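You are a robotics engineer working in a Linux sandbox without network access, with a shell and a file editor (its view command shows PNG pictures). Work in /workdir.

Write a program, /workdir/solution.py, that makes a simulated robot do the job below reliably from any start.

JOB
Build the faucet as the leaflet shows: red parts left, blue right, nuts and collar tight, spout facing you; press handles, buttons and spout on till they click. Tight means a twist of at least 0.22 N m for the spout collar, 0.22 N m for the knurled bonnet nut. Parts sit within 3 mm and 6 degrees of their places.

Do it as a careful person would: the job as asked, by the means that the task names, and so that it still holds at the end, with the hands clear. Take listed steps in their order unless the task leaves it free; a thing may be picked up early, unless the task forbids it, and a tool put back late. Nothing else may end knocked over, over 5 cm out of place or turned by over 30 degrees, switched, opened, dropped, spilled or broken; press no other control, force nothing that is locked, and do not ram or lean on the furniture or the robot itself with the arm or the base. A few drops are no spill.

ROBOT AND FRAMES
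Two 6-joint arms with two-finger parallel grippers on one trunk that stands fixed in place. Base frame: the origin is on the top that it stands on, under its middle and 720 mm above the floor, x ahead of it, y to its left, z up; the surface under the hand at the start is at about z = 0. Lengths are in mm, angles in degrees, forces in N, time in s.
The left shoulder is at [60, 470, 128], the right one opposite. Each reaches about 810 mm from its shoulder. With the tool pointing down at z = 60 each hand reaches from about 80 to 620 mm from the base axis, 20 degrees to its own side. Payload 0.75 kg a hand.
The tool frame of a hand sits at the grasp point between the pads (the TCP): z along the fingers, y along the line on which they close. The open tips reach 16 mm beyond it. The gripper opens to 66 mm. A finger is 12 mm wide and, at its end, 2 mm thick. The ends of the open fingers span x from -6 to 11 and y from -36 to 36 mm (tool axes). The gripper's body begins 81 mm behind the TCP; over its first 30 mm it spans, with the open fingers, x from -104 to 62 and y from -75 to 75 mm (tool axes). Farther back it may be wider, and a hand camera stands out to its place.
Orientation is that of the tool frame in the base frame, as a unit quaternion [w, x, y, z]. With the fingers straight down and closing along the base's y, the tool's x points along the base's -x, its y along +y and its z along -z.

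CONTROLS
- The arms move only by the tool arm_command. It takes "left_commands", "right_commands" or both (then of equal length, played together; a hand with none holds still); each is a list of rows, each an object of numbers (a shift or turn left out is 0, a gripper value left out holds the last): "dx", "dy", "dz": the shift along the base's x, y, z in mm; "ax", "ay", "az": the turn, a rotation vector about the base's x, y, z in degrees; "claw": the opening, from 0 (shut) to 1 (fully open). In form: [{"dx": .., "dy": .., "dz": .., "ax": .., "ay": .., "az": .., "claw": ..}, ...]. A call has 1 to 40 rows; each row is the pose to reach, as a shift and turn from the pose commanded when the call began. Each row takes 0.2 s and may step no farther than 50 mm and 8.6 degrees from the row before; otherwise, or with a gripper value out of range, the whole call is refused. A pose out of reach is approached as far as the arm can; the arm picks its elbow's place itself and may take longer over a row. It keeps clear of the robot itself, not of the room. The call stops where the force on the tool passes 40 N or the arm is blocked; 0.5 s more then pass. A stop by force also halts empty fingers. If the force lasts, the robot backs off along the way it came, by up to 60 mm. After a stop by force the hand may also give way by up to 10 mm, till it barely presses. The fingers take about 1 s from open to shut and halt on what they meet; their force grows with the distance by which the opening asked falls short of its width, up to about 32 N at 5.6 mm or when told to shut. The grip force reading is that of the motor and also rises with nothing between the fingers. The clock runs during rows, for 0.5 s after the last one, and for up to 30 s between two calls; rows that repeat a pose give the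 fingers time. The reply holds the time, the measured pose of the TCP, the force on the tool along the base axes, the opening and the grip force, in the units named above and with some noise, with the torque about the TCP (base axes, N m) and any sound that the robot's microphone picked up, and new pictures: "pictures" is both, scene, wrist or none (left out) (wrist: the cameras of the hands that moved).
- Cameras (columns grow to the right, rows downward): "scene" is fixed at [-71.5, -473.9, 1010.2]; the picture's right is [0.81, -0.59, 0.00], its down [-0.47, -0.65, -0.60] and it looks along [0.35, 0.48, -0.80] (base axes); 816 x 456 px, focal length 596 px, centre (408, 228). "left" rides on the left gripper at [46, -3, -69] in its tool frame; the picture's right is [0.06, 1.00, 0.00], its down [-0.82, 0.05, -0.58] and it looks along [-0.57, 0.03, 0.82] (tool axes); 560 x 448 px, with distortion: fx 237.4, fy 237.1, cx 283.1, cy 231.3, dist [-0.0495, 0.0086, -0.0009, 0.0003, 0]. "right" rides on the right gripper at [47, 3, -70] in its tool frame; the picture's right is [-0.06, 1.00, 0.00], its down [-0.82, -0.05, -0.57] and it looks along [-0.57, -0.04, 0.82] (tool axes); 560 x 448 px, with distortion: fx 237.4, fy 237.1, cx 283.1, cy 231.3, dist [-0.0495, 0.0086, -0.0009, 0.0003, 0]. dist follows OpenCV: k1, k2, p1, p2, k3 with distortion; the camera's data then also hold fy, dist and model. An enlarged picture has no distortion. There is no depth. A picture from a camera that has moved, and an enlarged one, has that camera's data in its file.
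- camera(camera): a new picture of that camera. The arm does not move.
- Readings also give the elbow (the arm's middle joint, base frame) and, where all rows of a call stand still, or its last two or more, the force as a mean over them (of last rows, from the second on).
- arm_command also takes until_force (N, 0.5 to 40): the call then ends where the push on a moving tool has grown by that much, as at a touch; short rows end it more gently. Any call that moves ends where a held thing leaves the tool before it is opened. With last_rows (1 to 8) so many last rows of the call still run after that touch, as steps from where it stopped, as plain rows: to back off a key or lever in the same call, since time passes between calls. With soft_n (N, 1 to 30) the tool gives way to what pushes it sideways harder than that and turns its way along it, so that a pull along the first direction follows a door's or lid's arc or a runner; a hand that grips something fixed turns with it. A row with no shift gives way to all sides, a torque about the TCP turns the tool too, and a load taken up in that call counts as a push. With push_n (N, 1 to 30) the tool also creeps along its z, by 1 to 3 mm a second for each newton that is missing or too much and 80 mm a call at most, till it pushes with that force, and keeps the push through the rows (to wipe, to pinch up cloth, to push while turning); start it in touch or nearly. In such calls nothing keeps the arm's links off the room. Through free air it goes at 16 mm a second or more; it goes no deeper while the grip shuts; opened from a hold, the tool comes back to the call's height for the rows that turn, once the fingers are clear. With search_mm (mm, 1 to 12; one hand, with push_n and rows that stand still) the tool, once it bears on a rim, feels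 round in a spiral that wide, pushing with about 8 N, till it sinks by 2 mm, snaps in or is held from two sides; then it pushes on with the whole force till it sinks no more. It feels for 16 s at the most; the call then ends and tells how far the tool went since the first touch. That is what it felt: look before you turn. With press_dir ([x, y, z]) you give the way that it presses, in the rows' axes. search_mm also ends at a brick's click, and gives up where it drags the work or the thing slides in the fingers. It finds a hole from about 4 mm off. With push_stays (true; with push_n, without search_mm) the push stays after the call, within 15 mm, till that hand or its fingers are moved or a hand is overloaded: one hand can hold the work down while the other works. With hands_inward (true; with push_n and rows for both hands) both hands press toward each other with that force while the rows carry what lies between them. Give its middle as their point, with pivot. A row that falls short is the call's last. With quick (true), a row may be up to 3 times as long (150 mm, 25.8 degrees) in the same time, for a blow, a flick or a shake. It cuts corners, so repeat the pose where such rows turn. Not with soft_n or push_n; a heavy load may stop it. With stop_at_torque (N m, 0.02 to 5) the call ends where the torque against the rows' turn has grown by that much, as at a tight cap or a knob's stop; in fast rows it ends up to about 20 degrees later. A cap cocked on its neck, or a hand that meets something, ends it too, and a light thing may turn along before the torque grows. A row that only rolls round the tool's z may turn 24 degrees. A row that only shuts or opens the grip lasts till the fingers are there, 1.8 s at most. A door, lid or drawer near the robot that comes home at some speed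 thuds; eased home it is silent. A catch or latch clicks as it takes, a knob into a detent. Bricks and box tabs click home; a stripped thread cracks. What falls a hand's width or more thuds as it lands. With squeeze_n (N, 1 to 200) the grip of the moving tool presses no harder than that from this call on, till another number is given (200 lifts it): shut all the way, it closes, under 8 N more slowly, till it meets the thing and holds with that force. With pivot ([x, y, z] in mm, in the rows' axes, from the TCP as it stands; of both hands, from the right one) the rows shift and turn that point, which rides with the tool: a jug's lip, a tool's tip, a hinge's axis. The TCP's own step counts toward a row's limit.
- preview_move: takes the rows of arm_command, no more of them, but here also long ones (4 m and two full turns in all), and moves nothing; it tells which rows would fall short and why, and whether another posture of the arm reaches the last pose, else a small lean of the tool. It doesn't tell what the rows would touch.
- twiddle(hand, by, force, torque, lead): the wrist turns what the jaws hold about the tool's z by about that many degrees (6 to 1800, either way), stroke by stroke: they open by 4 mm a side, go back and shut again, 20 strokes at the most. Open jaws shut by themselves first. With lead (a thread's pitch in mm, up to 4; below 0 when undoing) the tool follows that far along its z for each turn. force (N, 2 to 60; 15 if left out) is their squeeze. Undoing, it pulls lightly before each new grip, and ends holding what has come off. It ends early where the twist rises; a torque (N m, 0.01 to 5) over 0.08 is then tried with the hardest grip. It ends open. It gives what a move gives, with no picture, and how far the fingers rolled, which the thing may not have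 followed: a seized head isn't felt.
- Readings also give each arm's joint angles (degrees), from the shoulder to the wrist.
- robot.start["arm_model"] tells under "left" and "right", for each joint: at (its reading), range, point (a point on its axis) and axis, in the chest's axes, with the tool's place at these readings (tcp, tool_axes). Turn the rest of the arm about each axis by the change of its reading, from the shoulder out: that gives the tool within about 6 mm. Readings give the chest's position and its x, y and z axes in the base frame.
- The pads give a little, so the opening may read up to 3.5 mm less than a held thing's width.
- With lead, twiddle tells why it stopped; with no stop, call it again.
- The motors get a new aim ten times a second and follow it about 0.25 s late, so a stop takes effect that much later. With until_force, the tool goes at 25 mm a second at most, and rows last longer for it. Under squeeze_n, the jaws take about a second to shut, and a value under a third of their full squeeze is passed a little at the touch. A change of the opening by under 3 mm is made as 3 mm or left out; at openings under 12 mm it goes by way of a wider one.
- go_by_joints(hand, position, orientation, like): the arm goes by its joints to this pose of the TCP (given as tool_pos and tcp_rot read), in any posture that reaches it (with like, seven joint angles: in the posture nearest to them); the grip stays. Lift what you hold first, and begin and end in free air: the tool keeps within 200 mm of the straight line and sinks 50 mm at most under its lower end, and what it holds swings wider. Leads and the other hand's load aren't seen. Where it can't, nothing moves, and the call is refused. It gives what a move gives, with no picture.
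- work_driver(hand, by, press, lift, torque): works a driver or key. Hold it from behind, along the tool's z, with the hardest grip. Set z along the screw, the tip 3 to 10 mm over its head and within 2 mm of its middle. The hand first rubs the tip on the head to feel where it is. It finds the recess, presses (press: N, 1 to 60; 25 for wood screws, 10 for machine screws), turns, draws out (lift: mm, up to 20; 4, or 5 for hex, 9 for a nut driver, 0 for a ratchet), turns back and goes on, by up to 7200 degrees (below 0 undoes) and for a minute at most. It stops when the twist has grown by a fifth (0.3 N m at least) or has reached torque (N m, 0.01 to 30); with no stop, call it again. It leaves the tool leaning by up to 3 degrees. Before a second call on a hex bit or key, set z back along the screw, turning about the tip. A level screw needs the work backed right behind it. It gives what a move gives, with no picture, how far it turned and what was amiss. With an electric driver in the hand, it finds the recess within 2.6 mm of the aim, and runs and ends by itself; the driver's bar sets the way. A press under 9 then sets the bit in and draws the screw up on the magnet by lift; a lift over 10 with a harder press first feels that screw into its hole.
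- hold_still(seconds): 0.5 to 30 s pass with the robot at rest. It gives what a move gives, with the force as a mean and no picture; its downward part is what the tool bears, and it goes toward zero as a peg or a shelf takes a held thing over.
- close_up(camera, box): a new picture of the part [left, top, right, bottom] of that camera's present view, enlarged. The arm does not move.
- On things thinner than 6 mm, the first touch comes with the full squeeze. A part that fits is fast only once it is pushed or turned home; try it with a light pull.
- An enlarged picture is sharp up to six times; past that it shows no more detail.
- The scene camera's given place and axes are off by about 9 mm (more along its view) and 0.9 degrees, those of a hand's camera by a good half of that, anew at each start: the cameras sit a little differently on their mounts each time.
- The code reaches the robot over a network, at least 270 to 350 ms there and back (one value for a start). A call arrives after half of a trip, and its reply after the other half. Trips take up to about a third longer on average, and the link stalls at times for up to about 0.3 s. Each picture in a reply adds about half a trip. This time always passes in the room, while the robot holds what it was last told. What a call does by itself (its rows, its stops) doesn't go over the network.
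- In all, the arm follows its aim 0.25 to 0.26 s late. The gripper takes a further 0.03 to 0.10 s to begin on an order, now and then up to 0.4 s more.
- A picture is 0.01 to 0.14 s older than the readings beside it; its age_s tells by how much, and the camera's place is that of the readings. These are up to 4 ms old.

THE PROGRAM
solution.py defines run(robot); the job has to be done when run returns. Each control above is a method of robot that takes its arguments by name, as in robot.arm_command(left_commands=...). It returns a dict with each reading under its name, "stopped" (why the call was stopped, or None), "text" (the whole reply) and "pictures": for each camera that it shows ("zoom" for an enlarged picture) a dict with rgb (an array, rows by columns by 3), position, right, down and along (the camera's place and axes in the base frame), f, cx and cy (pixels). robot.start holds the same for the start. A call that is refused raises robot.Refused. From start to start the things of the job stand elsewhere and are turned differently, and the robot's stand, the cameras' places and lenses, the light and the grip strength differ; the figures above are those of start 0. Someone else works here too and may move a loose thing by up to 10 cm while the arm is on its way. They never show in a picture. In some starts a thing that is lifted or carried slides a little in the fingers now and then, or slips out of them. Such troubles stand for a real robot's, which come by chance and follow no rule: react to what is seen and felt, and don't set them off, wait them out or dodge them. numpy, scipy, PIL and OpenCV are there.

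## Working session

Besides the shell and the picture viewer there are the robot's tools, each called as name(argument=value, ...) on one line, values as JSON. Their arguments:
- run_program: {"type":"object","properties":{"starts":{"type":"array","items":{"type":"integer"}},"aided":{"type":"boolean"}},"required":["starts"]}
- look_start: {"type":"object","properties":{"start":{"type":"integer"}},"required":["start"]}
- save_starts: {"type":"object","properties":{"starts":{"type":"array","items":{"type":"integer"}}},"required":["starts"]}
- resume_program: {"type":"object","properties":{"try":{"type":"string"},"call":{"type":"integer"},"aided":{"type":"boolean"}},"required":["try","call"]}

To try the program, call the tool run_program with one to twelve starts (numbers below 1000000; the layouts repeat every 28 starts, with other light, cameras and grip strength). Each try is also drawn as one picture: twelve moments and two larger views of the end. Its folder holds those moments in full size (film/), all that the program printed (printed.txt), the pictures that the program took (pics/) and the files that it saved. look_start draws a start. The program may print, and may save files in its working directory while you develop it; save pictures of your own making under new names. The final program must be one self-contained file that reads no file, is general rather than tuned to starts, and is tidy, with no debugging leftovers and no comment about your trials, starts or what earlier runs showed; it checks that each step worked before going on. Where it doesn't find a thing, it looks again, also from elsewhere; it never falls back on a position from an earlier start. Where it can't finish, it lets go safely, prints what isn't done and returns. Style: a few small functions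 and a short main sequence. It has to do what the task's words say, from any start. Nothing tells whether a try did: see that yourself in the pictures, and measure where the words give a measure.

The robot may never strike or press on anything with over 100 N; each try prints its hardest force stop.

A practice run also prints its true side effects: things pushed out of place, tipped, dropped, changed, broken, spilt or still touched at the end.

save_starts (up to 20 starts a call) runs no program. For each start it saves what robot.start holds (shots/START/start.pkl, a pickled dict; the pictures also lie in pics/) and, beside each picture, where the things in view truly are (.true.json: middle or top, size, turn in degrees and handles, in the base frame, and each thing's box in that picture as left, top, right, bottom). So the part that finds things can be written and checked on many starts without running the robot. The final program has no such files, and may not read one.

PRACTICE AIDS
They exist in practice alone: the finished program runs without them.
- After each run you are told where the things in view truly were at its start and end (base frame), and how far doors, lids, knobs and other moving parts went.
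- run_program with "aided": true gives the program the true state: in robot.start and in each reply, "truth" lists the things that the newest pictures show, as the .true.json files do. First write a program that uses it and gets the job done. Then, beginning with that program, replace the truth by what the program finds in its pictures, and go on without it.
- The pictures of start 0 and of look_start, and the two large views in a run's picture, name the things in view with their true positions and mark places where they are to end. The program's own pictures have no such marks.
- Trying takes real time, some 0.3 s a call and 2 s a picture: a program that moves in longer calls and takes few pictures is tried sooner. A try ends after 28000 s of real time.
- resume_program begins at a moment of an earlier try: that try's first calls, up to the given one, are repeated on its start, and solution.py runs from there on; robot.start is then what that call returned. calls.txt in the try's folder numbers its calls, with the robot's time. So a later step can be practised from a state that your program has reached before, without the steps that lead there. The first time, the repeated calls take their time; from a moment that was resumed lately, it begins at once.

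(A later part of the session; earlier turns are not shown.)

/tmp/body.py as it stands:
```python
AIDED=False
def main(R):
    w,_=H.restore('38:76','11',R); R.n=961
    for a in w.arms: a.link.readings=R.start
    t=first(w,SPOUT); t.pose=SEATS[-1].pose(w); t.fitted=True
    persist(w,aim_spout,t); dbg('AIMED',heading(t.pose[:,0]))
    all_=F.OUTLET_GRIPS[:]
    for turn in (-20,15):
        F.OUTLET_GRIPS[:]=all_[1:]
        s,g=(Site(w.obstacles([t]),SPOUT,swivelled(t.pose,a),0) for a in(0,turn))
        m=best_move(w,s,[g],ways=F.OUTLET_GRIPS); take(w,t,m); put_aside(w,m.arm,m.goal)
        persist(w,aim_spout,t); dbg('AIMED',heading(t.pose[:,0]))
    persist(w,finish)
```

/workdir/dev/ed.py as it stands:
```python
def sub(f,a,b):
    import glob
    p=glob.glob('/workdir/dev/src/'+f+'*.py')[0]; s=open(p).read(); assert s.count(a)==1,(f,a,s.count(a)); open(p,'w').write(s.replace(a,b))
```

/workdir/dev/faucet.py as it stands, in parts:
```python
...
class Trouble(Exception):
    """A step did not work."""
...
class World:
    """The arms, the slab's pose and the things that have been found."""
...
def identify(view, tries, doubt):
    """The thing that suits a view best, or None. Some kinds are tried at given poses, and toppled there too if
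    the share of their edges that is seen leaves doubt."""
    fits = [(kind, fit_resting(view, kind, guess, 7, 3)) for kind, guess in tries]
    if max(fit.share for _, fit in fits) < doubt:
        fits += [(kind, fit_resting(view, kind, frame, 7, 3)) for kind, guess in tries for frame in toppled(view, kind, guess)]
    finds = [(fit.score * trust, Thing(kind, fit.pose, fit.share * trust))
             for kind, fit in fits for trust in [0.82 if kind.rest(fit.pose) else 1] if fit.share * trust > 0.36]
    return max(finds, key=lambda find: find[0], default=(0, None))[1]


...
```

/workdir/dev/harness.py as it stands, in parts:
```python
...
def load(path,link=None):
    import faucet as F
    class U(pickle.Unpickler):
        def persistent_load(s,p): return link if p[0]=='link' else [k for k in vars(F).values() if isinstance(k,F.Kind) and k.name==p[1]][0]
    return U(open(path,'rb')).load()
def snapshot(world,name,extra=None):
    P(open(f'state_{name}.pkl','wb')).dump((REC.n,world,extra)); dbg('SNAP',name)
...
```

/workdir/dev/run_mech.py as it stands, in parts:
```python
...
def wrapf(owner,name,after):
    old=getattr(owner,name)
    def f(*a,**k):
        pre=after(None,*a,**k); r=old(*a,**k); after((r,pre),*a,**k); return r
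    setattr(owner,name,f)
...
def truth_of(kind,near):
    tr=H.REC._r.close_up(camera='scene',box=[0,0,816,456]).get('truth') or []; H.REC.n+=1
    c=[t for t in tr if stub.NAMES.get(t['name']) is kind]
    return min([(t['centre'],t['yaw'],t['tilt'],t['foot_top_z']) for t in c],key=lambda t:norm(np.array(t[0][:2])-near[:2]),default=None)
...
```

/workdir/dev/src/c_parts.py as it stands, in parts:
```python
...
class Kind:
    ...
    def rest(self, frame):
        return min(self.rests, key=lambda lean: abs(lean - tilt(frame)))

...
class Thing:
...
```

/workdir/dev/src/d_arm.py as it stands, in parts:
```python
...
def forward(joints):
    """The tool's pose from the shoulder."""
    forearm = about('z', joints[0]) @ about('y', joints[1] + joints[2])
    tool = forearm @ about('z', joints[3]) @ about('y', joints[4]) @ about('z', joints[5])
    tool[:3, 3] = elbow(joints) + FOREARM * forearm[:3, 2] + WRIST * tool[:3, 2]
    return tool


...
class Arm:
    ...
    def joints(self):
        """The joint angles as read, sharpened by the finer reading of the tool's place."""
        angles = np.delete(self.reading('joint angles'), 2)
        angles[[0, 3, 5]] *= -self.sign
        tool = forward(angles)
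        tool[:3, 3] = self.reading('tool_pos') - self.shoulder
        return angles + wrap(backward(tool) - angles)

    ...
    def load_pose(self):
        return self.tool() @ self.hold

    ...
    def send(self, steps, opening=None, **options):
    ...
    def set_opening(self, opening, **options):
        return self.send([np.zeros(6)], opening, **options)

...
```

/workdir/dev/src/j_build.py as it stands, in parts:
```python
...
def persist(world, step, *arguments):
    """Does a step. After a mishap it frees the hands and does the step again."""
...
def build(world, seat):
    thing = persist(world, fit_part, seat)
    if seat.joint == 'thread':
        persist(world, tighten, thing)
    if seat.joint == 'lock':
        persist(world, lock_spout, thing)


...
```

```bash
cd /workdir; cat > /tmp/e.py <<'E'
import sys,re; sys.path.insert(0,'dev')
from ed import sub
sub('g','''    finds = [(fit.score * trust, Thing(kind, fit.pose, fit.share * trust))
             for kind, fit in fits for trust in [0.82 if kind.rest(fit.pose) else 1] if fit.share * trust > 0.36]
    return max(finds, key=lambda find: find[0], default=(0, None))[1]
''','''    finds = []
    for kind, fit in fits:
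        trust = np.interp(fit.share, (0.6, 0.68), (0.82, 1.3)) if kind.rest(fit.pose) else 1
        if fit.share * trust > 0.36:
            finds.append((fit.score * trust, Thing(kind, fit.pose, fit.share * trust)))
    return max(finds, key=lambda find: find[0], default=(0, None))[1]
''')
E
python3 /tmp/e.py; cat > dev/body_drop.py <<'E'
import os
AIDED=True
START=int(os.getcwd().split('start')[-1]) if 'start' in os.getcwd() else 0
rng=np.random.default_rng(START); DROP=[None]
def _draw(r,arm):
    if r is None: dbg('  DRAW')
wrapf(F,'draw_out',_draw)
_follow=F.Arm.follow
def follow(s,route,pace,opening=None):
    if s.load and DROP[0] is not None and pace==28:
        f,DROP[0]=DROP[0],None
        pts=np.vstack([np.linspace(a,b,40) for a,b in zip([s.joints(),*route],route)])
        d=np.r_[0,np.cumsum(norm(np.diff([forward(j)[:3,3] for j in pts],axis=0),axis=1))]; k=min(int(np.searchsorted(d,f*d[-1])),119)
        _follow(s,list(route[:k//40])+[pts[k]],pace)
        at=s.load_pose()[:3,3]; s.set_opening(66); s.send([np.zeros(6)]*5); s.set_opening(0)
        dbg('DROPPED',s.load.kind.name,'f %.2f'%f,at,'truth',truth_of(s.load.kind,at))
        raise Trouble('dropped on purpose')
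    return _follow(s,route,pace,opening)
F.Arm.follow=follow
def main(R):
    w=World(R); SEATS[-1].turn+=(0,14,-9)[START%3]
    try:
        persist(w,survey); H.snapshot(w,'surveyed')
        for i,seat in enumerate(SEATS):
            DROP[0]=rng.random()**1.5 if seat.kind is not SPOUT and rng.random()<P_DROP else None
            build(w,seat); H.snapshot(w,str(i)); dbg('DONE',seat.kind.name)
    except Trouble as t: F.print('GIVING UP',t)
    persist(w,finish)
P_DROP=0.45
E
cp dev/body_drop.py /tmp/body.py; dev/mk
```

```text
(no output)
```

run_program(starts=[62,64,65,69,78,79,80,81], aided=true)

```text
start 62: the program ran to its end; ended at 2154 s after 746 calls; force stops 1, the hardest at 40 N; side effects: none; picture: runs/040_start62/film.png
truly, at the start (base frame, mm): faucet deck plate middle [328.0, 343.0, 6.0], turned -1.0 degrees; red valve cartridge middle [152.0, -172.0, 33.0], turned -2.0 degrees; handle dome middle [450.0, 55.0, 16.0], turned 146.0 degrees; blue valve cartridge middle [286.0, -418.0, 33.0], turned 30.0 degrees; handle dome middle [161.0, 198.0, 16.0], turned -4.0 degrees; spout collar middle [558.0, 352.0, 14.0], turned 173.0 degrees; knurled bonnet nut middle [220.0, 464.0, 10.0], turned -15.0 degrees; cross handle middle [452.0, -66.0, 17.0], turned 103.0 degrees; red index button middle [480.0, -172.0, 9.0], turned 148.0 degrees; knurled bonnet nut middle [383.0, 451.0, 10.0], turned -64.0 degrees; cross handle middle [196.0, -357.0, 17.0], turned 5.0 degrees; blue index button middle [159.0, -260.0, 9.0], turned -84.0 degrees; gooseneck spout middle [405.0, -271.0, 120.0], turned 2.0 degrees; faucet parts block middle [317.0, -218.0, 20.0], turned -88.0 degrees; leaflet middle [608.0, 72.0, 133.0], turned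 -92.0 degrees
truly, at the end (base frame, mm): faucet deck plate middle [286.0, 60.0, 56.0], turned -90.0 degrees; red valve cartridge middle [285.0, 160.0, 85.0], turned 21.0 degrees; handle dome middle [285.0, -40.0, 78.0], turned 102.0 degrees; blue valve cartridge middle [285.0, -40.0, 85.0], turned 71.0 degrees; handle dome middle [284.0, 161.0, 78.0], turned -104.0 degrees; spout collar middle [285.0, 60.0, 76.0], turned 97.0 degrees; cross handle middle [200.0, 56.0, 19.0], turned -17.0 degrees; red index button middle [480.0, -172.0, 9.0], turned 148.0 degrees; cross handle middle [196.0, -357.0, 17.0], turned 5.0 degrees; blue index button middle [159.0, -260.0, 9.0], turned -84.0 degrees; gooseneck spout middle [405.0, -271.0, 120.0], turned 2.0 degrees; faucet parts block middle [317.0, -218.0, 20.0], turned -88.0 degrees
Trying again: the collar is not where it was seen.
Trying again: dropped on purpose.
Trying again: dropped on purpose.
Trying again: the handle is not where it was seen.
Trying again: the handle is not where it was seen.
Trying again: the handle is not where it was seen.
Trying again: the handle is not where it was seen.
Trying again: the handle is not where it was seen.
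Trying again: the handle is not where it was seen.
Trying again: the handle is not where it was seen.
Trying again: the handle is not where it was seen.
Trying again: the handle is not where it was seen.
Trying again: the right arm was stopped: stopped in row 4 (right hand): the force on the tool passed its limit at 40 N (the readings are from after the stop); the commanded pose is now the measured one.
GIVING UP the handle is not where it was seen

start 64: the program ran to its end; ended at 3630 s after 1317 calls; force stops 2, the hardest at 48 N; side effects: none; picture: runs/040_start64/film.png
truly, at the start (base frame, mm): faucet deck plate middle [338.0, 230.0, 6.0], turned 180.0 degrees; red valve cartridge middle [449.0, -288.0, 33.0], turned -99.0 degrees; handle dome middle [453.0, 115.0, 16.0], turned -6.0 degrees; blue valve cartridge middle [287.0, -404.0, 33.0], turned 2.0 degrees; handle dome middle [61.0, 130.0, 16.0], turned 154.0 degrees; spout collar middle [519.0, 308.0, 14.0], turned -167.0 degrees; knurled bonnet nut middle [146.0, 303.0, 10.0], turned 77.0 degrees; cross handle middle [479.0, -511.0, 17.0], turned 166.0 degrees; red index button middle [177.0, -407.0, 9.0], turned -147.0 degrees; knurled bonnet nut middle [451.0, 376.0, 10.0], turned -127.0 degrees; cross handle middle [405.0, -32.0, 17.0], turned -46.0 degrees; gooseneck spout middle [360.0, -364.0, 120.0], turned 2.0 degrees; faucet parts block middle [274.0, -311.0, 20.0], turned -88.0 degrees; leaflet middle [615.0, -1.0, 133.0], turned -89.0 degrees
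truly, at the end (base frame, mm): faucet deck plate middle [284.0, -41.0, 56.0], turned -90.0 degrees; red valve cartridge middle [285.0, 60.0, 85.0], turned 74.0 degrees; handle dome middle [453.0, 115.0, 16.0], turned -6.0 degrees; blue valve cartridge middle [286.0, -140.0, 85.0], turned -149.0 degrees; handle dome middle [61.0, 130.0, 16.0], turned 154.0 degrees; spout collar middle [285.0, -40.0, 76.0], turned 119.0 degrees; knurled bonnet nut middle [285.0, 60.0, 109.0], turned 62.0 degrees; cross handle middle [479.0, -511.0, 17.0], turned 166.0 degrees; red index button middle [177.0, -407.0, 9.0], turned -147.0 degrees; knurled bonnet nut middle [285.0, 60.0, 76.0], turned 119.0 degrees; cross handle middle [405.0, -32.0, 17.0], turned -46.0 degrees; blue index button middle [488.0, -354.0, 9.0], turned -138.0 degrees; gooseneck spout middle [360.0, -364.0, 120.0], turned 2.0 degrees; faucet parts block middle [274.0, -311.0, 20.0], turned -88.0 degrees
Trying again: dropped on purpose.
Trying again: dropped on purpose.
Trying again: the nut does not go on.
Trying again: the nut does not go on.
Trying again: the nut does not go on.
Trying again: the nut does not go on.
Trying again: the nut does not go on.
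Trying again: the nut is not where it was seen.
Trying again: the nut does not sit right.
Trying again: the nut does not go on.
Trying again: the nut is not where it was seen.
Trying again: the nut was not found.
GIVING UP the nut was not found

start 65: the program ran to its end; ended at 1455 s after 511 calls; force stops 0; side effects: none; picture: runs/040_start65/film.png
truly, at the start (base frame, mm): faucet deck plate middle [276.0, 284.0, 6.0], turned 6.0 degrees; red valve cartridge middle [357.0, -131.0, 33.0], turned 91.0 degrees; handle dome middle [271.0, 554.0, 16.0], turned -85.0 degrees; blue valve cartridge middle [293.0, -372.0, 33.0], turned -87.0 degrees; handle dome middle [446.0, 388.0, 16.0], turned -164.0 degrees; spout collar middle [387.0, 483.0, 14.0], turned -79.0 degrees; knurled bonnet nut middle [210.0, 444.0, 10.0], turned -145.0 degrees; cross handle middle [32.0, -191.0, 17.0], turned 178.0 degrees; red index button middle [202.0, -135.0, 9.0], turned -4.0 degrees; knurled bonnet nut middle [472.0, 541.0, 10.0], turned 27.0 degrees; cross handle middle [493.0, -201.0, 17.0], turned 153.0 degrees; blue index button middle [426.0, -390.0, 9.0], turned 55.0 degrees; gooseneck spout middle [404.0, -274.0, 120.0], turned 5.0 degrees; leaflet middle [623.0, 102.0, 133.0], turned -90.0 degrees; faucet parts block middle [315.0, -225.0, 20.0], turned -85.0 degrees
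truly, at the end (base frame, mm): faucet deck plate middle [238.0, 233.0, 52.0], turned -15.0 degrees; red valve cartridge middle [357.0, -131.0, 33.0], turned 91.0 degrees; handle dome middle [271.0, 554.0, 16.0], turned -85.0 degrees; blue valve cartridge middle [293.0, -372.0, 33.0], turned -87.0 degrees; handle dome middle [446.0, 388.0, 16.0], turned -164.0 degrees; spout collar middle [387.0, 483.0, 14.0], turned -79.0 degrees; knurled bonnet nut middle [210.0, 444.0, 10.0], turned -145.0 degrees; cross handle middle [32.0, -191.0, 17.0], turned 178.0 degrees; red index button middle [202.0, -135.0, 9.0], turned -4.0 degrees; knurled bonnet nut middle [472.0, 541.0, 10.0], turned 27.0 degrees; cross handle middle [493.0, -201.0, 17.0], turned 153.0 degrees; blue index button middle [426.0, -390.0, 9.0], turned 55.0 degrees; gooseneck spout middle [404.0, -274.0, 120.0], turned 5.0 degrees; faucet parts block middle [315.0, -225.0, 20.0], turned -85.0 degrees
Trying again: dropped on purpose.
Trying again: the deck plate was not found.
Trying again: the deck plate was not found.
Trying again: the deck plate is not where it was seen.
Trying again: the deck plate is not where it was seen.
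Trying again: the deck plate was not found.
Trying again: the deck plate is not where it was seen.
Trying again: the deck plate was not found.
Trying again: the deck plate was not found.
Trying again: the deck plate was not found.
Trying again: the deck plate was not found.
GIVING UP the deck plate is not where it was seen

start 69: the program ran to its end; ended at 1976 s after 857 calls; force stops 0; side effects: none; picture: runs/040_start69/film.png
truly, at the start (base frame, mm): faucet deck plate middle [301.0, 42.0, 6.0], turned -1.0 degrees; red valve cartridge middle [188.0, -331.0, 33.0], turned -93.0 degrees; handle dome middle [275.0, 121.0, 16.0], turned -178.0 degrees; blue valve cartridge middle [232.0, -438.0, 33.0], turned -12.0 degrees; handle dome middle [125.0, -138.0, 16.0], turned 85.0 degrees; spout collar middle [480.0, 169.0, 14.0], turned -150.0 degrees; knurled bonnet nut middle [209.0, 272.0, 10.0], turned 72.0 degrees; cross handle middle [99.0, -621.0, 17.0], turned -180.0 degrees; red index button middle [242.0, -707.0, 9.0], turned -152.0 degrees; knurled bonnet nut middle [391.0, 201.0, 10.0], turned -79.0 degrees; cross handle middle [324.0, -663.0, 17.0], turned -36.0 degrees; blue index button middle [210.0, -578.0, 9.0], turned -149.0 degrees; gooseneck spout middle [405.0, -566.0, 120.0], turned 0.0 degrees; leaflet middle [558.0, -297.0, 133.0], turned -91.0 degrees; faucet parts block middle [320.0, -510.0, 20.0], turned -90.0 degrees
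truly, at the end (base frame, mm): faucet deck plate middle [284.0, -239.0, 56.0], turned -90.0 degrees; handle dome middle [285.0, -140.0, 78.0], turned -179.0 degrees; handle dome middle [285.0, -340.0, 78.0], turned -107.0 degrees; spout collar middle [285.0, -240.0, 76.0], turned 163.0 degrees; cross handle middle [285.0, -140.0, 113.0], turned -90.0 degrees; red index button middle [285.0, -140.0, 132.0], turned -62.0 degrees; cross handle middle [285.0, -340.0, 113.0], turned -180.0 degrees; blue index button middle [285.0, -340.0, 132.0], turned -14.0 degrees; gooseneck spout middle [232.0, -240.0, 173.0], turned -90.0 degrees; faucet parts block middle [320.0, -509.0, 20.0], turned -89.0 degrees; leaflet middle [558.0, -297.0, 133.0], turned -91.0 degrees
Trying again: the right arm was stopped: stopped in row 5 (right hand): the held thing left the tool; the commanded pose is now the measured one.
Trying again: the nut is not where it was seen.
Trying again: dropped on purpose.
Trying again: the handle is not where it was seen.

start 78: the program ran to its end; ended at 1622 s after 567 calls; force stops 0; side effects: none; picture: runs/040_start78/film.png
truly, at the start (base frame, mm): faucet deck plate middle [421.0, -8.0, 6.0], turned -88.0 degrees; red valve cartridge middle [169.0, -549.0, 33.0], turned -89.0 degrees; handle dome middle [309.0, 137.0, 16.0], turned -86.0 degrees; blue valve cartridge middle [221.0, -605.0, 33.0], turned -66.0 degrees; handle dome middle [271.0, 259.0, 16.0], turned 87.0 degrees; spout collar middle [448.0, 206.0, 14.0], turned -32.0 degrees; knurled bonnet nut middle [123.0, 202.0, 10.0], turned -29.0 degrees; cross handle middle [176.0, -150.0, 17.0], turned 73.0 degrees; red index button middle [403.0,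 -320.0, 9.0], turned -51.0 degrees; knurled bonnet nut middle [245.0, 388.0, 10.0], turned 45.0 degrees; cross handle middle [327.0, -633.0, 17.0], turned 107.0 degrees; blue index button middle [282.0, -324.0, 9.0], turned -173.0 degrees; gooseneck spout middle [448.0, -462.0, 120.0], turned 8.0 degrees; faucet parts block middle [356.0, -418.0, 20.0], turned -82.0 degrees; leaflet middle [599.0, -97.0, 133.0], turned -97.0 degrees
truly, at the end (base frame, mm): faucet deck plate middle [319.0, -115.0, 75.0], turned -85.0 degrees; red valve cartridge middle [169.0, -549.0, 33.0], turned -89.0 degrees; handle dome middle [309.0, 137.0, 16.0], turned -86.0 degrees; blue valve cartridge middle [221.0, -605.0, 33.0], turned -66.0 degrees; handle dome middle [271.0, 259.0, 16.0], turned 87.0 degrees; spout collar middle [448.0, 206.0, 14.0], turned -32.0 degrees; knurled bonnet nut middle [123.0, 202.0, 10.0], turned -29.0 degrees; cross handle middle [176.0, -150.0, 17.0], turned 73.0 degrees; red index button middle [403.0, -320.0, 9.0], turned -51.0 degrees; knurled bonnet nut middle [245.0, 388.0, 10.0], turned 45.0 degrees; cross handle middle [327.0, -633.0, 17.0], turned 107.0 degrees; blue index button middle [282.0, -324.0, 9.0], turned -173.0 degrees; gooseneck spout middle [448.0, -462.0, 120.0], turned 8.0 degrees; faucet parts block middle [356.0, -418.0, 20.0], turned -82.0 degrees
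Trying again: dropped on purpose.
Trying again: the deck plate was not found.
Trying again: the deck plate was not found.
Trying again: the deck plate was not found.
Trying again: the deck plate was not found.
Trying again: the deck plate was not found.
Trying again: the deck plate was not found.
Trying again: the deck plate was not found.
Trying again: the deck plate was not found.
Trying again: the deck plate was not found.
Trying again: the deck plate was not found.
GIVING UP the deck plate was not found

start 79: the program ran to its end; ended at 1913 s after 652 calls; force stops 0; side effects: none; picture: runs/040_start79/film.png
truly, at the start (base frame, mm): faucet deck plate middle [353.0, 322.0, 6.0], turned 0.0 degrees; red valve cartridge middle [408.0, -31.0, 33.0], turned -175.0 degrees; handle dome middle [362.0, 554.0, 16.0], turned 32.0 degrees; blue valve cartridge middle [409.0, -367.0, 33.0], turned 55.0 degrees; handle dome middle [115.0, 135.0, 16.0], turned -37.0 degrees; spout collar middle [388.0, 432.0, 14.0], turned -174.0 degrees; knurled bonnet nut middle [213.0, 475.0, 10.0], turned -142.0 degrees; cross handle middle [217.0, -317.0, 17.0], turned 80.0 degrees; red index button middle [440.0, 38.0, 9.0], turned -158.0 degrees; knurled bonnet nut middle [298.0, 435.0, 10.0], turned -43.0 degrees; cross handle middle [559.0, -257.0, 17.0], turned 164.0 degrees; blue index button middle [316.0, -342.0, 9.0], turned 82.0 degrees; gooseneck spout middle [359.0, -265.0, 120.0], turned 1.0 degrees; faucet parts block middle [273.0, -211.0, 20.0], turned -89.0 degrees; leaflet middle [595.0, 57.0, 133.0], turned -91.0 degrees
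truly, at the end (base frame, mm): faucet deck plate middle [285.0, 60.0, 56.0], turned -90.0 degrees; red valve cartridge middle [408.0, -31.0, 33.0], turned -175.0 degrees; handle dome middle [362.0, 554.0, 16.0], turned 32.0 degrees; blue valve cartridge middle [409.0, -367.0, 33.0], turned 55.0 degrees; handle dome middle [115.0, 135.0, 16.0], turned -37.0 degrees; spout collar middle [323.0, 94.0, 72.0], turned 113.0 degrees; knurled bonnet nut middle [213.0, 475.0, 10.0], turned -142.0 degrees; cross handle middle [217.0, -317.0, 17.0], turned 80.0 degrees; red index button middle [440.0, 38.0, 9.0], turned -158.0 degrees; knurled bonnet nut middle [298.0, 435.0, 10.0], turned -43.0 degrees; cross handle middle [559.0, -257.0, 17.0], turned 164.0 degrees; blue index button middle [316.0, -342.0, 9.0], turned 82.0 degrees; gooseneck spout middle [359.0, -265.0, 120.0], turned 1.0 degrees; faucet parts block middle [273.0, -211.0, 20.0], turned -89.0 degrees
Trying again: dropped on purpose.
Trying again: the collar was not found.
Trying again: the collar was not found.
Trying again: the collar was not found.
Trying again: the collar was not found.
Trying again: the collar was not found.
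Trying again: the collar was not found.
Trying again: the collar was not found.
Trying again: the collar was not found.
Trying again: the collar was not found.
Trying again: the collar was not found.
GIVING UP the collar was not found

start 80: the program ran to its end; ended at 3897 s after 1457 calls; force stops 1, the hardest at 40 N; side effects: none; picture: runs/040_start80/film.png
truly, at the start (base frame, mm): faucet deck plate middle [299.0, 167.0, 6.0], turned 165.0 degrees; red valve cartridge middle [281.0, -551.0, 33.0], turned 64.0 degrees; handle dome middle [114.0, 301.0, 16.0], turned 71.0 degrees; blue valve cartridge middle [181.0, -519.0, 33.0], turned -126.0 degrees; handle dome middle [426.0, -66.0, 16.0], turned 97.0 degrees; spout collar middle [539.0, 279.0, 14.0], turned 2.0 degrees; knurled bonnet nut middle [266.0, 279.0, 10.0], turned 82.0 degrees; cross handle middle [136.0, -133.0, 17.0], turned -133.0 degrees; red index button middle [474.0, -264.0, 9.0], turned 31.0 degrees; knurled bonnet nut middle [377.0, 351.0, 10.0], turned 52.0 degrees; cross handle middle [124.0, -324.0, 17.0], turned 173.0 degrees; blue index button middle [269.0, -441.0, 9.0], turned -87.0 degrees; gooseneck spout middle [432.0, -405.0, 120.0], turned -1.0 degrees; faucet parts block middle [347.0, -348.0, 20.0], turned -91.0 degrees; leaflet middle [603.0, -83.0, 133.0], turned -91.0 degrees
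truly, at the end (base frame, mm): faucet deck plate middle [285.0, -90.0, 56.0], turned -90.0 degrees; red valve cartridge middle [285.0, 10.0, 85.0], turned 143.0 degrees; handle dome middle [285.0, 10.0, 78.0], turned 86.0 degrees; blue valve cartridge middle [284.0, -190.0, 85.0], turned -87.0 degrees; handle dome middle [285.0, -191.0, 78.0], turned -135.0 degrees; spout collar middle [285.0, -90.0, 76.0], turned 92.0 degrees; cross handle middle [189.0, 18.0, 17.0], turned 180.0 degrees; red index button middle [474.0, -264.0, 9.0], turned 31.0 degrees; cross handle middle [124.0, -324.0, 17.0], turned 173.0 degrees; blue index button middle [269.0, -441.0, 9.0], turned -87.0 degrees; gooseneck spout middle [432.0, -405.0, 120.0], turned -1.0 degrees; faucet parts block middle [347.0, -348.0, 20.0], turned -91.0 degrees
Trying again: the deck plate is not where it was seen.
Trying again: dropped on purpose.
Trying again: the hand does not get to the blue cartridge.
Trying again: dropped on purpose.
Trying again: dropped on purpose.
Trying again: dropped on purpose.
Trying again: the handle does not go on.
Trying again: the handle does not go on.
Trying again: the handle does not go on.
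Trying again: the handle does not go on.
Trying again: the handle does not go on.
Trying again: the handle is not what it seemed.
Trying again: the hand does not get to the handle.
Trying again: the hand does not get to the handle.
Trying again: the hand does not get to the handle.
Trying again: the handle is not between the fingers.
GIVING UP the handle does not go on

start 81: the program ran to its end; ended at 3383 s after 1248 calls; force stops 0; side effects: none; picture: runs/040_start81/film.png
truly, at the start (base frame, mm): faucet deck plate middle [292.0, 36.0, 6.0], turned -12.0 degrees; red valve cartridge middle [188.0, -226.0, 33.0], turned -8.0 degrees; handle dome middle [402.0, -221.0, 16.0], turned 123.0 degrees; blue valve cartridge middle [326.0, -538.0, 33.0], turned 128.0 degrees; handle dome middle [68.0, 130.0, 16.0], turned -121.0 degrees; spout collar middle [499.0, 94.0, 14.0], turned -12.0 degrees; knurled bonnet nut middle [174.0, 152.0, 10.0], turned 77.0 degrees; cross handle middle [354.0, -651.0, 17.0], turned -112.0 degrees; red index button middle [150.0, -155.0, 9.0], turned -161.0 degrees; knurled bonnet nut middle [216.0, 225.0, 10.0], turned -10.0 degrees; cross handle middle [73.0, -227.0, 17.0], turned 108.0 degrees; blue index button middle [265.0, -641.0, 9.0], turned -60.0 degrees; gooseneck spout middle [428.0, -496.0, 120.0], turned -4.0 degrees; faucet parts block middle [348.0, -434.0, 20.0], turned -94.0 degrees; leaflet middle [619.0, -172.0, 133.0], turned -91.0 degrees
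truly, at the end (base frame, mm): faucet deck plate middle [285.0, -190.0, 56.0], turned -90.0 degrees; red valve cartridge middle [285.0, -89.0, 85.0], turned 0.0 degrees; handle dome middle [285.0, -90.0, 78.0], turned 17.0 degrees; blue valve cartridge middle [285.0, -290.0, 85.0], turned 92.0 degrees; handle dome middle [262.0, -45.0, 73.0], turned -135.0 degrees; spout collar middle [285.0, -190.0, 76.0], turned -60.0 degrees; knurled bonnet nut middle [285.0, -290.0, 73.0], turned 26.0 degrees; cross handle middle [354.0, -651.0, 17.0], turned -112.0 degrees; red index button middle [150.0, -155.0, 9.0], turned -161.0 degrees; cross handle middle [73.0, -227.0, 17.0], turned 108.0 degrees; blue index button middle [265.0, -641.0, 9.0], turned -60.0 degrees; gooseneck spout middle [428.0, -496.0, 120.0], turned -4.0 degrees; faucet parts block middle [348.0, -434.0, 20.0], turned -94.0 degrees
Trying again: dropped on purpose.
Trying again: dropped on purpose.
Trying again: dropped on purpose.
Trying again: dropped on purpose.
Trying again: the dome was not found.
Trying again: the dome is not what it seemed.
Trying again: the dome was not found.
Trying again: the dome was not found.
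Trying again: the dome is not where it was seen.
Trying again: the dome was not found.
Trying again: the dome was not found.
Trying again: the dome is not what it seemed.
Trying again: the dome is not what it seemed.
Trying again: the dome was not found.
Trying again: the dome is not what it seemed.
GIVING UP the dome is not where it was seen
```

```bash
cd /workdir; for d in runs/040_*; do echo "== $d"; grep -E "DROPPED|DONE|PRINT|STOP" $d/dbg.txt | sed -E 's/Trying again: //; s/ +/ /g' | awk '/DROPPED/{p=1; print; next} /DONE/{if(p) print; p=0; next} /on purpose/{next} {n[$0]++; if(!p) print}' | cut -c1-200; done
```

```text
== runs/040_start62
[146 444s] PRINT the collar is not where it was seen.
[232 674s] STOP arm_command stopped in row 9 (left hand): the torque grew by the amount asked; the commanded pose is now the measured one
[329 858s] DROPPED blue cartridge f 0.58 [ 358.07 -219.21 205.92] truth ([350.0, -220.0, 45.0], 51.0, 0, [12.0, 78.0])
[367 928s] DONE blue cartridge
[453 1145s] STOP arm_command stopped in row 9 (left hand): the torque grew by the amount asked; the commanded pose is now the measured one
[545 1366s] STOP arm_command stopped in row 7 (right hand): the torque grew by the amount asked; the commanded pose is now the measured one
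[651 1570s] DROPPED handle f 0.75 [175.54 40.08 142.83] truth ([200.0, 56.0, 19.0], -17.0, 61, [-25.0, 63.0])
== runs/040_start64
[196 562s] STOP arm_command stopped in row 12 (right hand): the torque grew by the amount asked; the commanded pose is now the measured one
[220 604s] DROPPED red cartridge f 0.18 [ 448.72 -255.51 76.12] truth ([447.0, -201.0, 10.0], -178.0, 90, [-1.0, 21.0])
[280 757s] DONE red cartridge
[329 862s] DROPPED nut f 0.98 [283.93 56.96 145.84] truth ([286.0, 60.0, 86.0], 153.0, 9, [73.0, 99.0])
== runs/040_start65
[105 320s] DROPPED deck plate f 0.37 [241.29 214.47 116.8 ] truth ([238.0, 233.0, 52.0], -15.0, 27, [0.0, 105.0])
== runs/040_start69
[216 610s] STOP arm_command stopped in row 9 (right hand): the torque grew by the amount asked; the commanded pose is now the measured one
[393 980s] STOP arm_command stopped in row 10 (right hand): the torque grew by the amount asked; the commanded pose is now the measured one
[443 1075s] STOP arm_command stopped in row 5 (right hand): the held thing left the tool; the commanded pose is now the measured one
[443 1075s] PRINT the right arm was stopped: stopped in row 5 (right hand): the held thing left the tool; the commanded pose is now the measured one.
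[452 1093s] PRINT the nut is not where it was seen.
[538 1309s] STOP arm_command stopped in row 10 (right hand): the torque grew by the amount asked; the commanded pose is now the measured one
[626 1481s] DROPPED dome f 0.00 [ 131.15 -135.17 31.98] truth ([126.0, -136.0, 16.0], 87.0, 0, [0.0, 32.0])
[669 1560s] DONE dome
[672 1575s] PRINT the handle is not where it was seen.
== runs/040_start78
[111 352s] DROPPED deck plate f 0.88 [ 306.94 -114.01 129.47] truth ([319.0, -115.0, 75.0], -85.0, 47, [50.0, 99.0])
== runs/040_start79
[179 511s] DROPPED collar f 0.89 [315.18 94.01 119.74] truth ([323.0, 94.0, 72.0], 113.0, 29, [47.0, 98.0])
== runs/040_start80
[126 424s] PRINT the deck plate is not where it was seen.
[191 562s] DROPPED collar f 0.01 [540.35 280.88 38.94] truth ([532.0, 278.0, 14.0], 0.0, 0, [0.0, 28.0])
[306 849s] DONE collar
[387 990s] PRINT the hand does not get to the blue cartridge.
[438 1082s] DROPPED nut f 0.51 [390.01 202.2 133.76] truth ([443.0, 256.0, 10.0], 19.0, 0, [0.0, 19.0])
[545 1326s] DONE nut
[648 1584s] STOP arm_command stopped in row 10 (right hand): the torque grew by the amount asked; the commanded pose is now the measured one
[721 1728s] DROPPED dome f 0.77 [ 329.24 -146.98 152.33] truth ([475.0, -153.0, 16.0], 107.0, 180, [0.0, 32.0])
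[846 2024s] DONE dome
[864 2066s] DROPPED handle f 0.48 [179.3 -78.88 115.15] truth ([178.0, 20.0, 17.0], 132.0, 180, [0.0, 34.0])
== runs/040_start81
[104 320s] DROPPED deck plate f 0.10 [281.41 47.26 111.73] truth ([286.0, 49.0, 6.0], -12.0, 0, [0.0, 12.0])
[146 406s] DONE deck plate
[258 722s] STOP arm_command stopped in row 8 (right hand): the torque grew by the amount asked; the commanded pose is now the measured one
[312 819s] DROPPED blue cartridge f 0.36 [ 325.08 -495.23 119.34] truth ([333.0, -542.0, 10.0], 170.0, 90, [-4.0, 24.0])
[431 1085s] DONE blue cartridge
[488 1195s] STOP arm_command stopped in row 3 (right hand): it sank and bears again, or is held from two sides; the commanded pose is now the measured one
[541 1352s] STOP arm_command stopped in row 9 (right hand): the torque grew by the amount asked; the commanded pose is now the measured one
[570 1404s] DROPPED nut f 0.15 [172.51 148.26 70.12] truth ([178.0, 146.0, 10.0], 77.0, 0, [0.0, 19.0])
[695 1680s] DONE nut
[716 1724s] DROPPED dome f 0.88 [261.55 -51.02 149.5 ] truth ([265.0, -47.0, 73.0], -132.0, 19, [47.0, 99.0])
[797 1921s] DONE dome
[838 2050s] PRINT the dome was not found.
[869 2155s] PRINT the dome is not what it seemed.
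[908 2278s] PRINT the dome was not found.
[953 2422s] PRINT the dome was not found.
[1001 2604s] PRINT the dome is not where it was seen.
[1042 2718s] PRINT the dome was not found.
[1086 2845s] PRINT the dome was not found.
[1119 2952s] PRINT the dome is not what it seemed.
[1141 3042s] PRINT the dome is not what it seemed.
[1183 3157s] PRINT the dome was not found.
[1204 3232s] PRINT the dome is not what it seemed.
[1246 3372s] PRINT GIVING UP the dome is not where it was seen
```

```bash
cd /workdir; for d in runs/03[568]_* runs/040_*; do python3 - "$d" <<'E'
import sys,re
L=open(sys.argv[1]+'/dbg.txt').read().split('\n')
for i,l in enumerate(L):
    if 'PRINT' in l and ('not between' in l or 'left the tool' in l):
        print(sys.argv[1],l[:110]); 
        for x in [x for x in L[max(i-7,0):i] if 'IDENT' not in x and 'measure' not in x][-3:]: print('     ',x[:170])
E
done 2>&1 | head -60
```

```text
runs/035_start35 [264 675s] PRINT Trying again: the red cartridge is not between the fingers.
      [262 672s]       slide [ 0.49 -0.22 -6.12] miss [-0.17  0.27 -0.83  0.14 -0.04  0.46] F [ 0.3 -0.8  3.7] {}
      [263 673s]   TOOK red cartridge open 10.5 gf 31.1 F [-1.  -0.9  6.5] M [0.27 0.05 0.05] [-82.  28.  84.   3.  71. -37.]
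      [264 675s]       slide [ 0.  0. 28.] miss [-0.18 -0.67  1.79 -0.29 -0.06  0.07] F [ 0.4 -3.3 -6.1] {}
runs/035_start35 [652 1506s] PRINT Trying again: the handle is not between the fingers.
      [650 1503s]       slide [-0.04  0.34 -4.6 ] miss [ 0.26 -0.48 -0.87  0.13  0.01 -0.07] F [1.  0.  4.1] {}
      [651 1504s]   TOOK handle open 28.1 gf 30.2 F [ 0.4 -0.8  5.5] M [ 0.01 -0.03  0.03] [ 79. -15. 145.   5.  49.  -4.]
      [652 1506s]       slide [ 0.  0. 28.] miss [-0.19 -0.04 -1.88 -0.32 -0.16 -0.2 ] F [-0.4  1.7  2.3] {}
runs/038_start76 [693 1750s] PRINT Trying again: the right arm was stopped: stopped in row 8 (right hand): the held thing left 
      [688 1730s]   TOOK red button open 19.5 gf 32.9 F [ -4.6 -14.1  12.5] M [0.46 0.03 0.4 ] [ 60.  25.  97.   4.  50. -43.]
      [689 1732s]       slide [ 0.  0. 28.] miss [ 5.07 -0.08 -6.24 -0.3  -0.46 -2.13] F [ 0.8 -5.3 -9. ] {}
      [690 1732s]    load red button change [-0.65  1.98  1.1   0.04 -1.13  0.  ] vs nominal [-6.76 -0.13  0.34  0.77 -2.33  1.6 ] open 19.4 gf 33.1 F [ 0.8 -5.3 -9. ] M [ 0.22
runs/040_start69 [443 1075s] PRINT Trying again: the right arm was stopped: stopped in row 5 (right hand): the held thing left 
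      [440 1070s]   TOOK nut open 36.4 gf 33.2 F [-0.8 -1.3  4.3] M [-0.22 -0.04  0.05] [74. 34. 80. -1. 67.  1.]
      [441 1072s]       slide [ 0.  0. 28.] miss [0.44 1.39 2.15 0.03 0.1  0.08] F [ 0.4  3.1 -6.5] {}
      [442 1072s]    load nut change [ 0.14  0.8   0.28 -0.08  0.09 -0.  ] vs nominal [-1.58  0.01 -2.12  0.16 -0.49  0.43] open 36.4 gf 32.8 F [ 0.4  3.1 -6.5] M [ 0.18 -0.18 
runs/040_start80 [1358 3588s] PRINT Trying again: the handle is not between the fingers.
      [1354 3582s]    settle 3 [-0.35  0.26 -1.09  0.2   0.08  0.05]
      [1356 3584s]       slide [ 8.51 -7.51 -9.68] miss [-3.92 -1.25  0.32 -0.15  0.39 -0.55] F [-1.8  7.2  3.7] {}
      [1357 3586s]       slide [ 6.55 -1.11 -3.86] miss [-5.15 -1.71  0.94 -0.51  0.14 -0.75] F [-5.2  9.5  6.6] {}
```

```bash
cd /workdir; ls dev dev/src; wc -l dev/src/*; cat dev/mk; cat dev/build.py
```

```text
dev:
__pycache__
ba0.py
ba1.py
body_drop.py
body_full.py
build.py
cal0.py
cal1.py
dims.py
dims2.py
ed.py
ev.py
faucet.py
fing.py
fing2.py
fing3.py
fits.py
harness.py
idev.py
inhand.py
inhand2.py
kin0.py
kin1.py
kin2.py
layouts.py
lg
lib0.py
mk
mont.py
off.py
p20.py
plans.py
play.py
prof.py
py
run_find.py
run_head.py
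run_mech.py
sheet.py
slack.py
slack2.py
src
src_v1
src_v2
src_v3
src_v4
src_v5
src_v6
stiff.py
stub.py
t1.py
t2.py
t3.py
tab.py

dev/src:
a_geo.py
b_view.py
c_parts.py
d_arm.py
e_world.py
f_calib.py
g_find.py
h_plan.py
i_handle.py
j_build.py
  109 dev/src/a_geo.py
  217 dev/src/b_view.py
  164 dev/src/c_parts.py
  229 dev/src/d_arm.py
  113 dev/src/e_world.py
   71 dev/src/f_calib.py
  177 dev/src/g_find.py
  153 dev/src/h_plan.py
  208 dev/src/i_handle.py
  206 dev/src/j_build.py
 1647 total
#!/bin/bash
cd /workdir; python3 dev/build.py; cat dev/run_head.py dev/run_mech.py dev/run_find.py /tmp/body.py > solution.py; python3 -c "import sys; sys.path.insert(0,'dev'); import solution"
import glob
def source(): return ''.join(open(f).read() for f in sorted(glob.glob('/workdir/dev/src/*.py')))
if __name__=='__main__': open('/workdir/dev/faucet.py','w').write(source())
```

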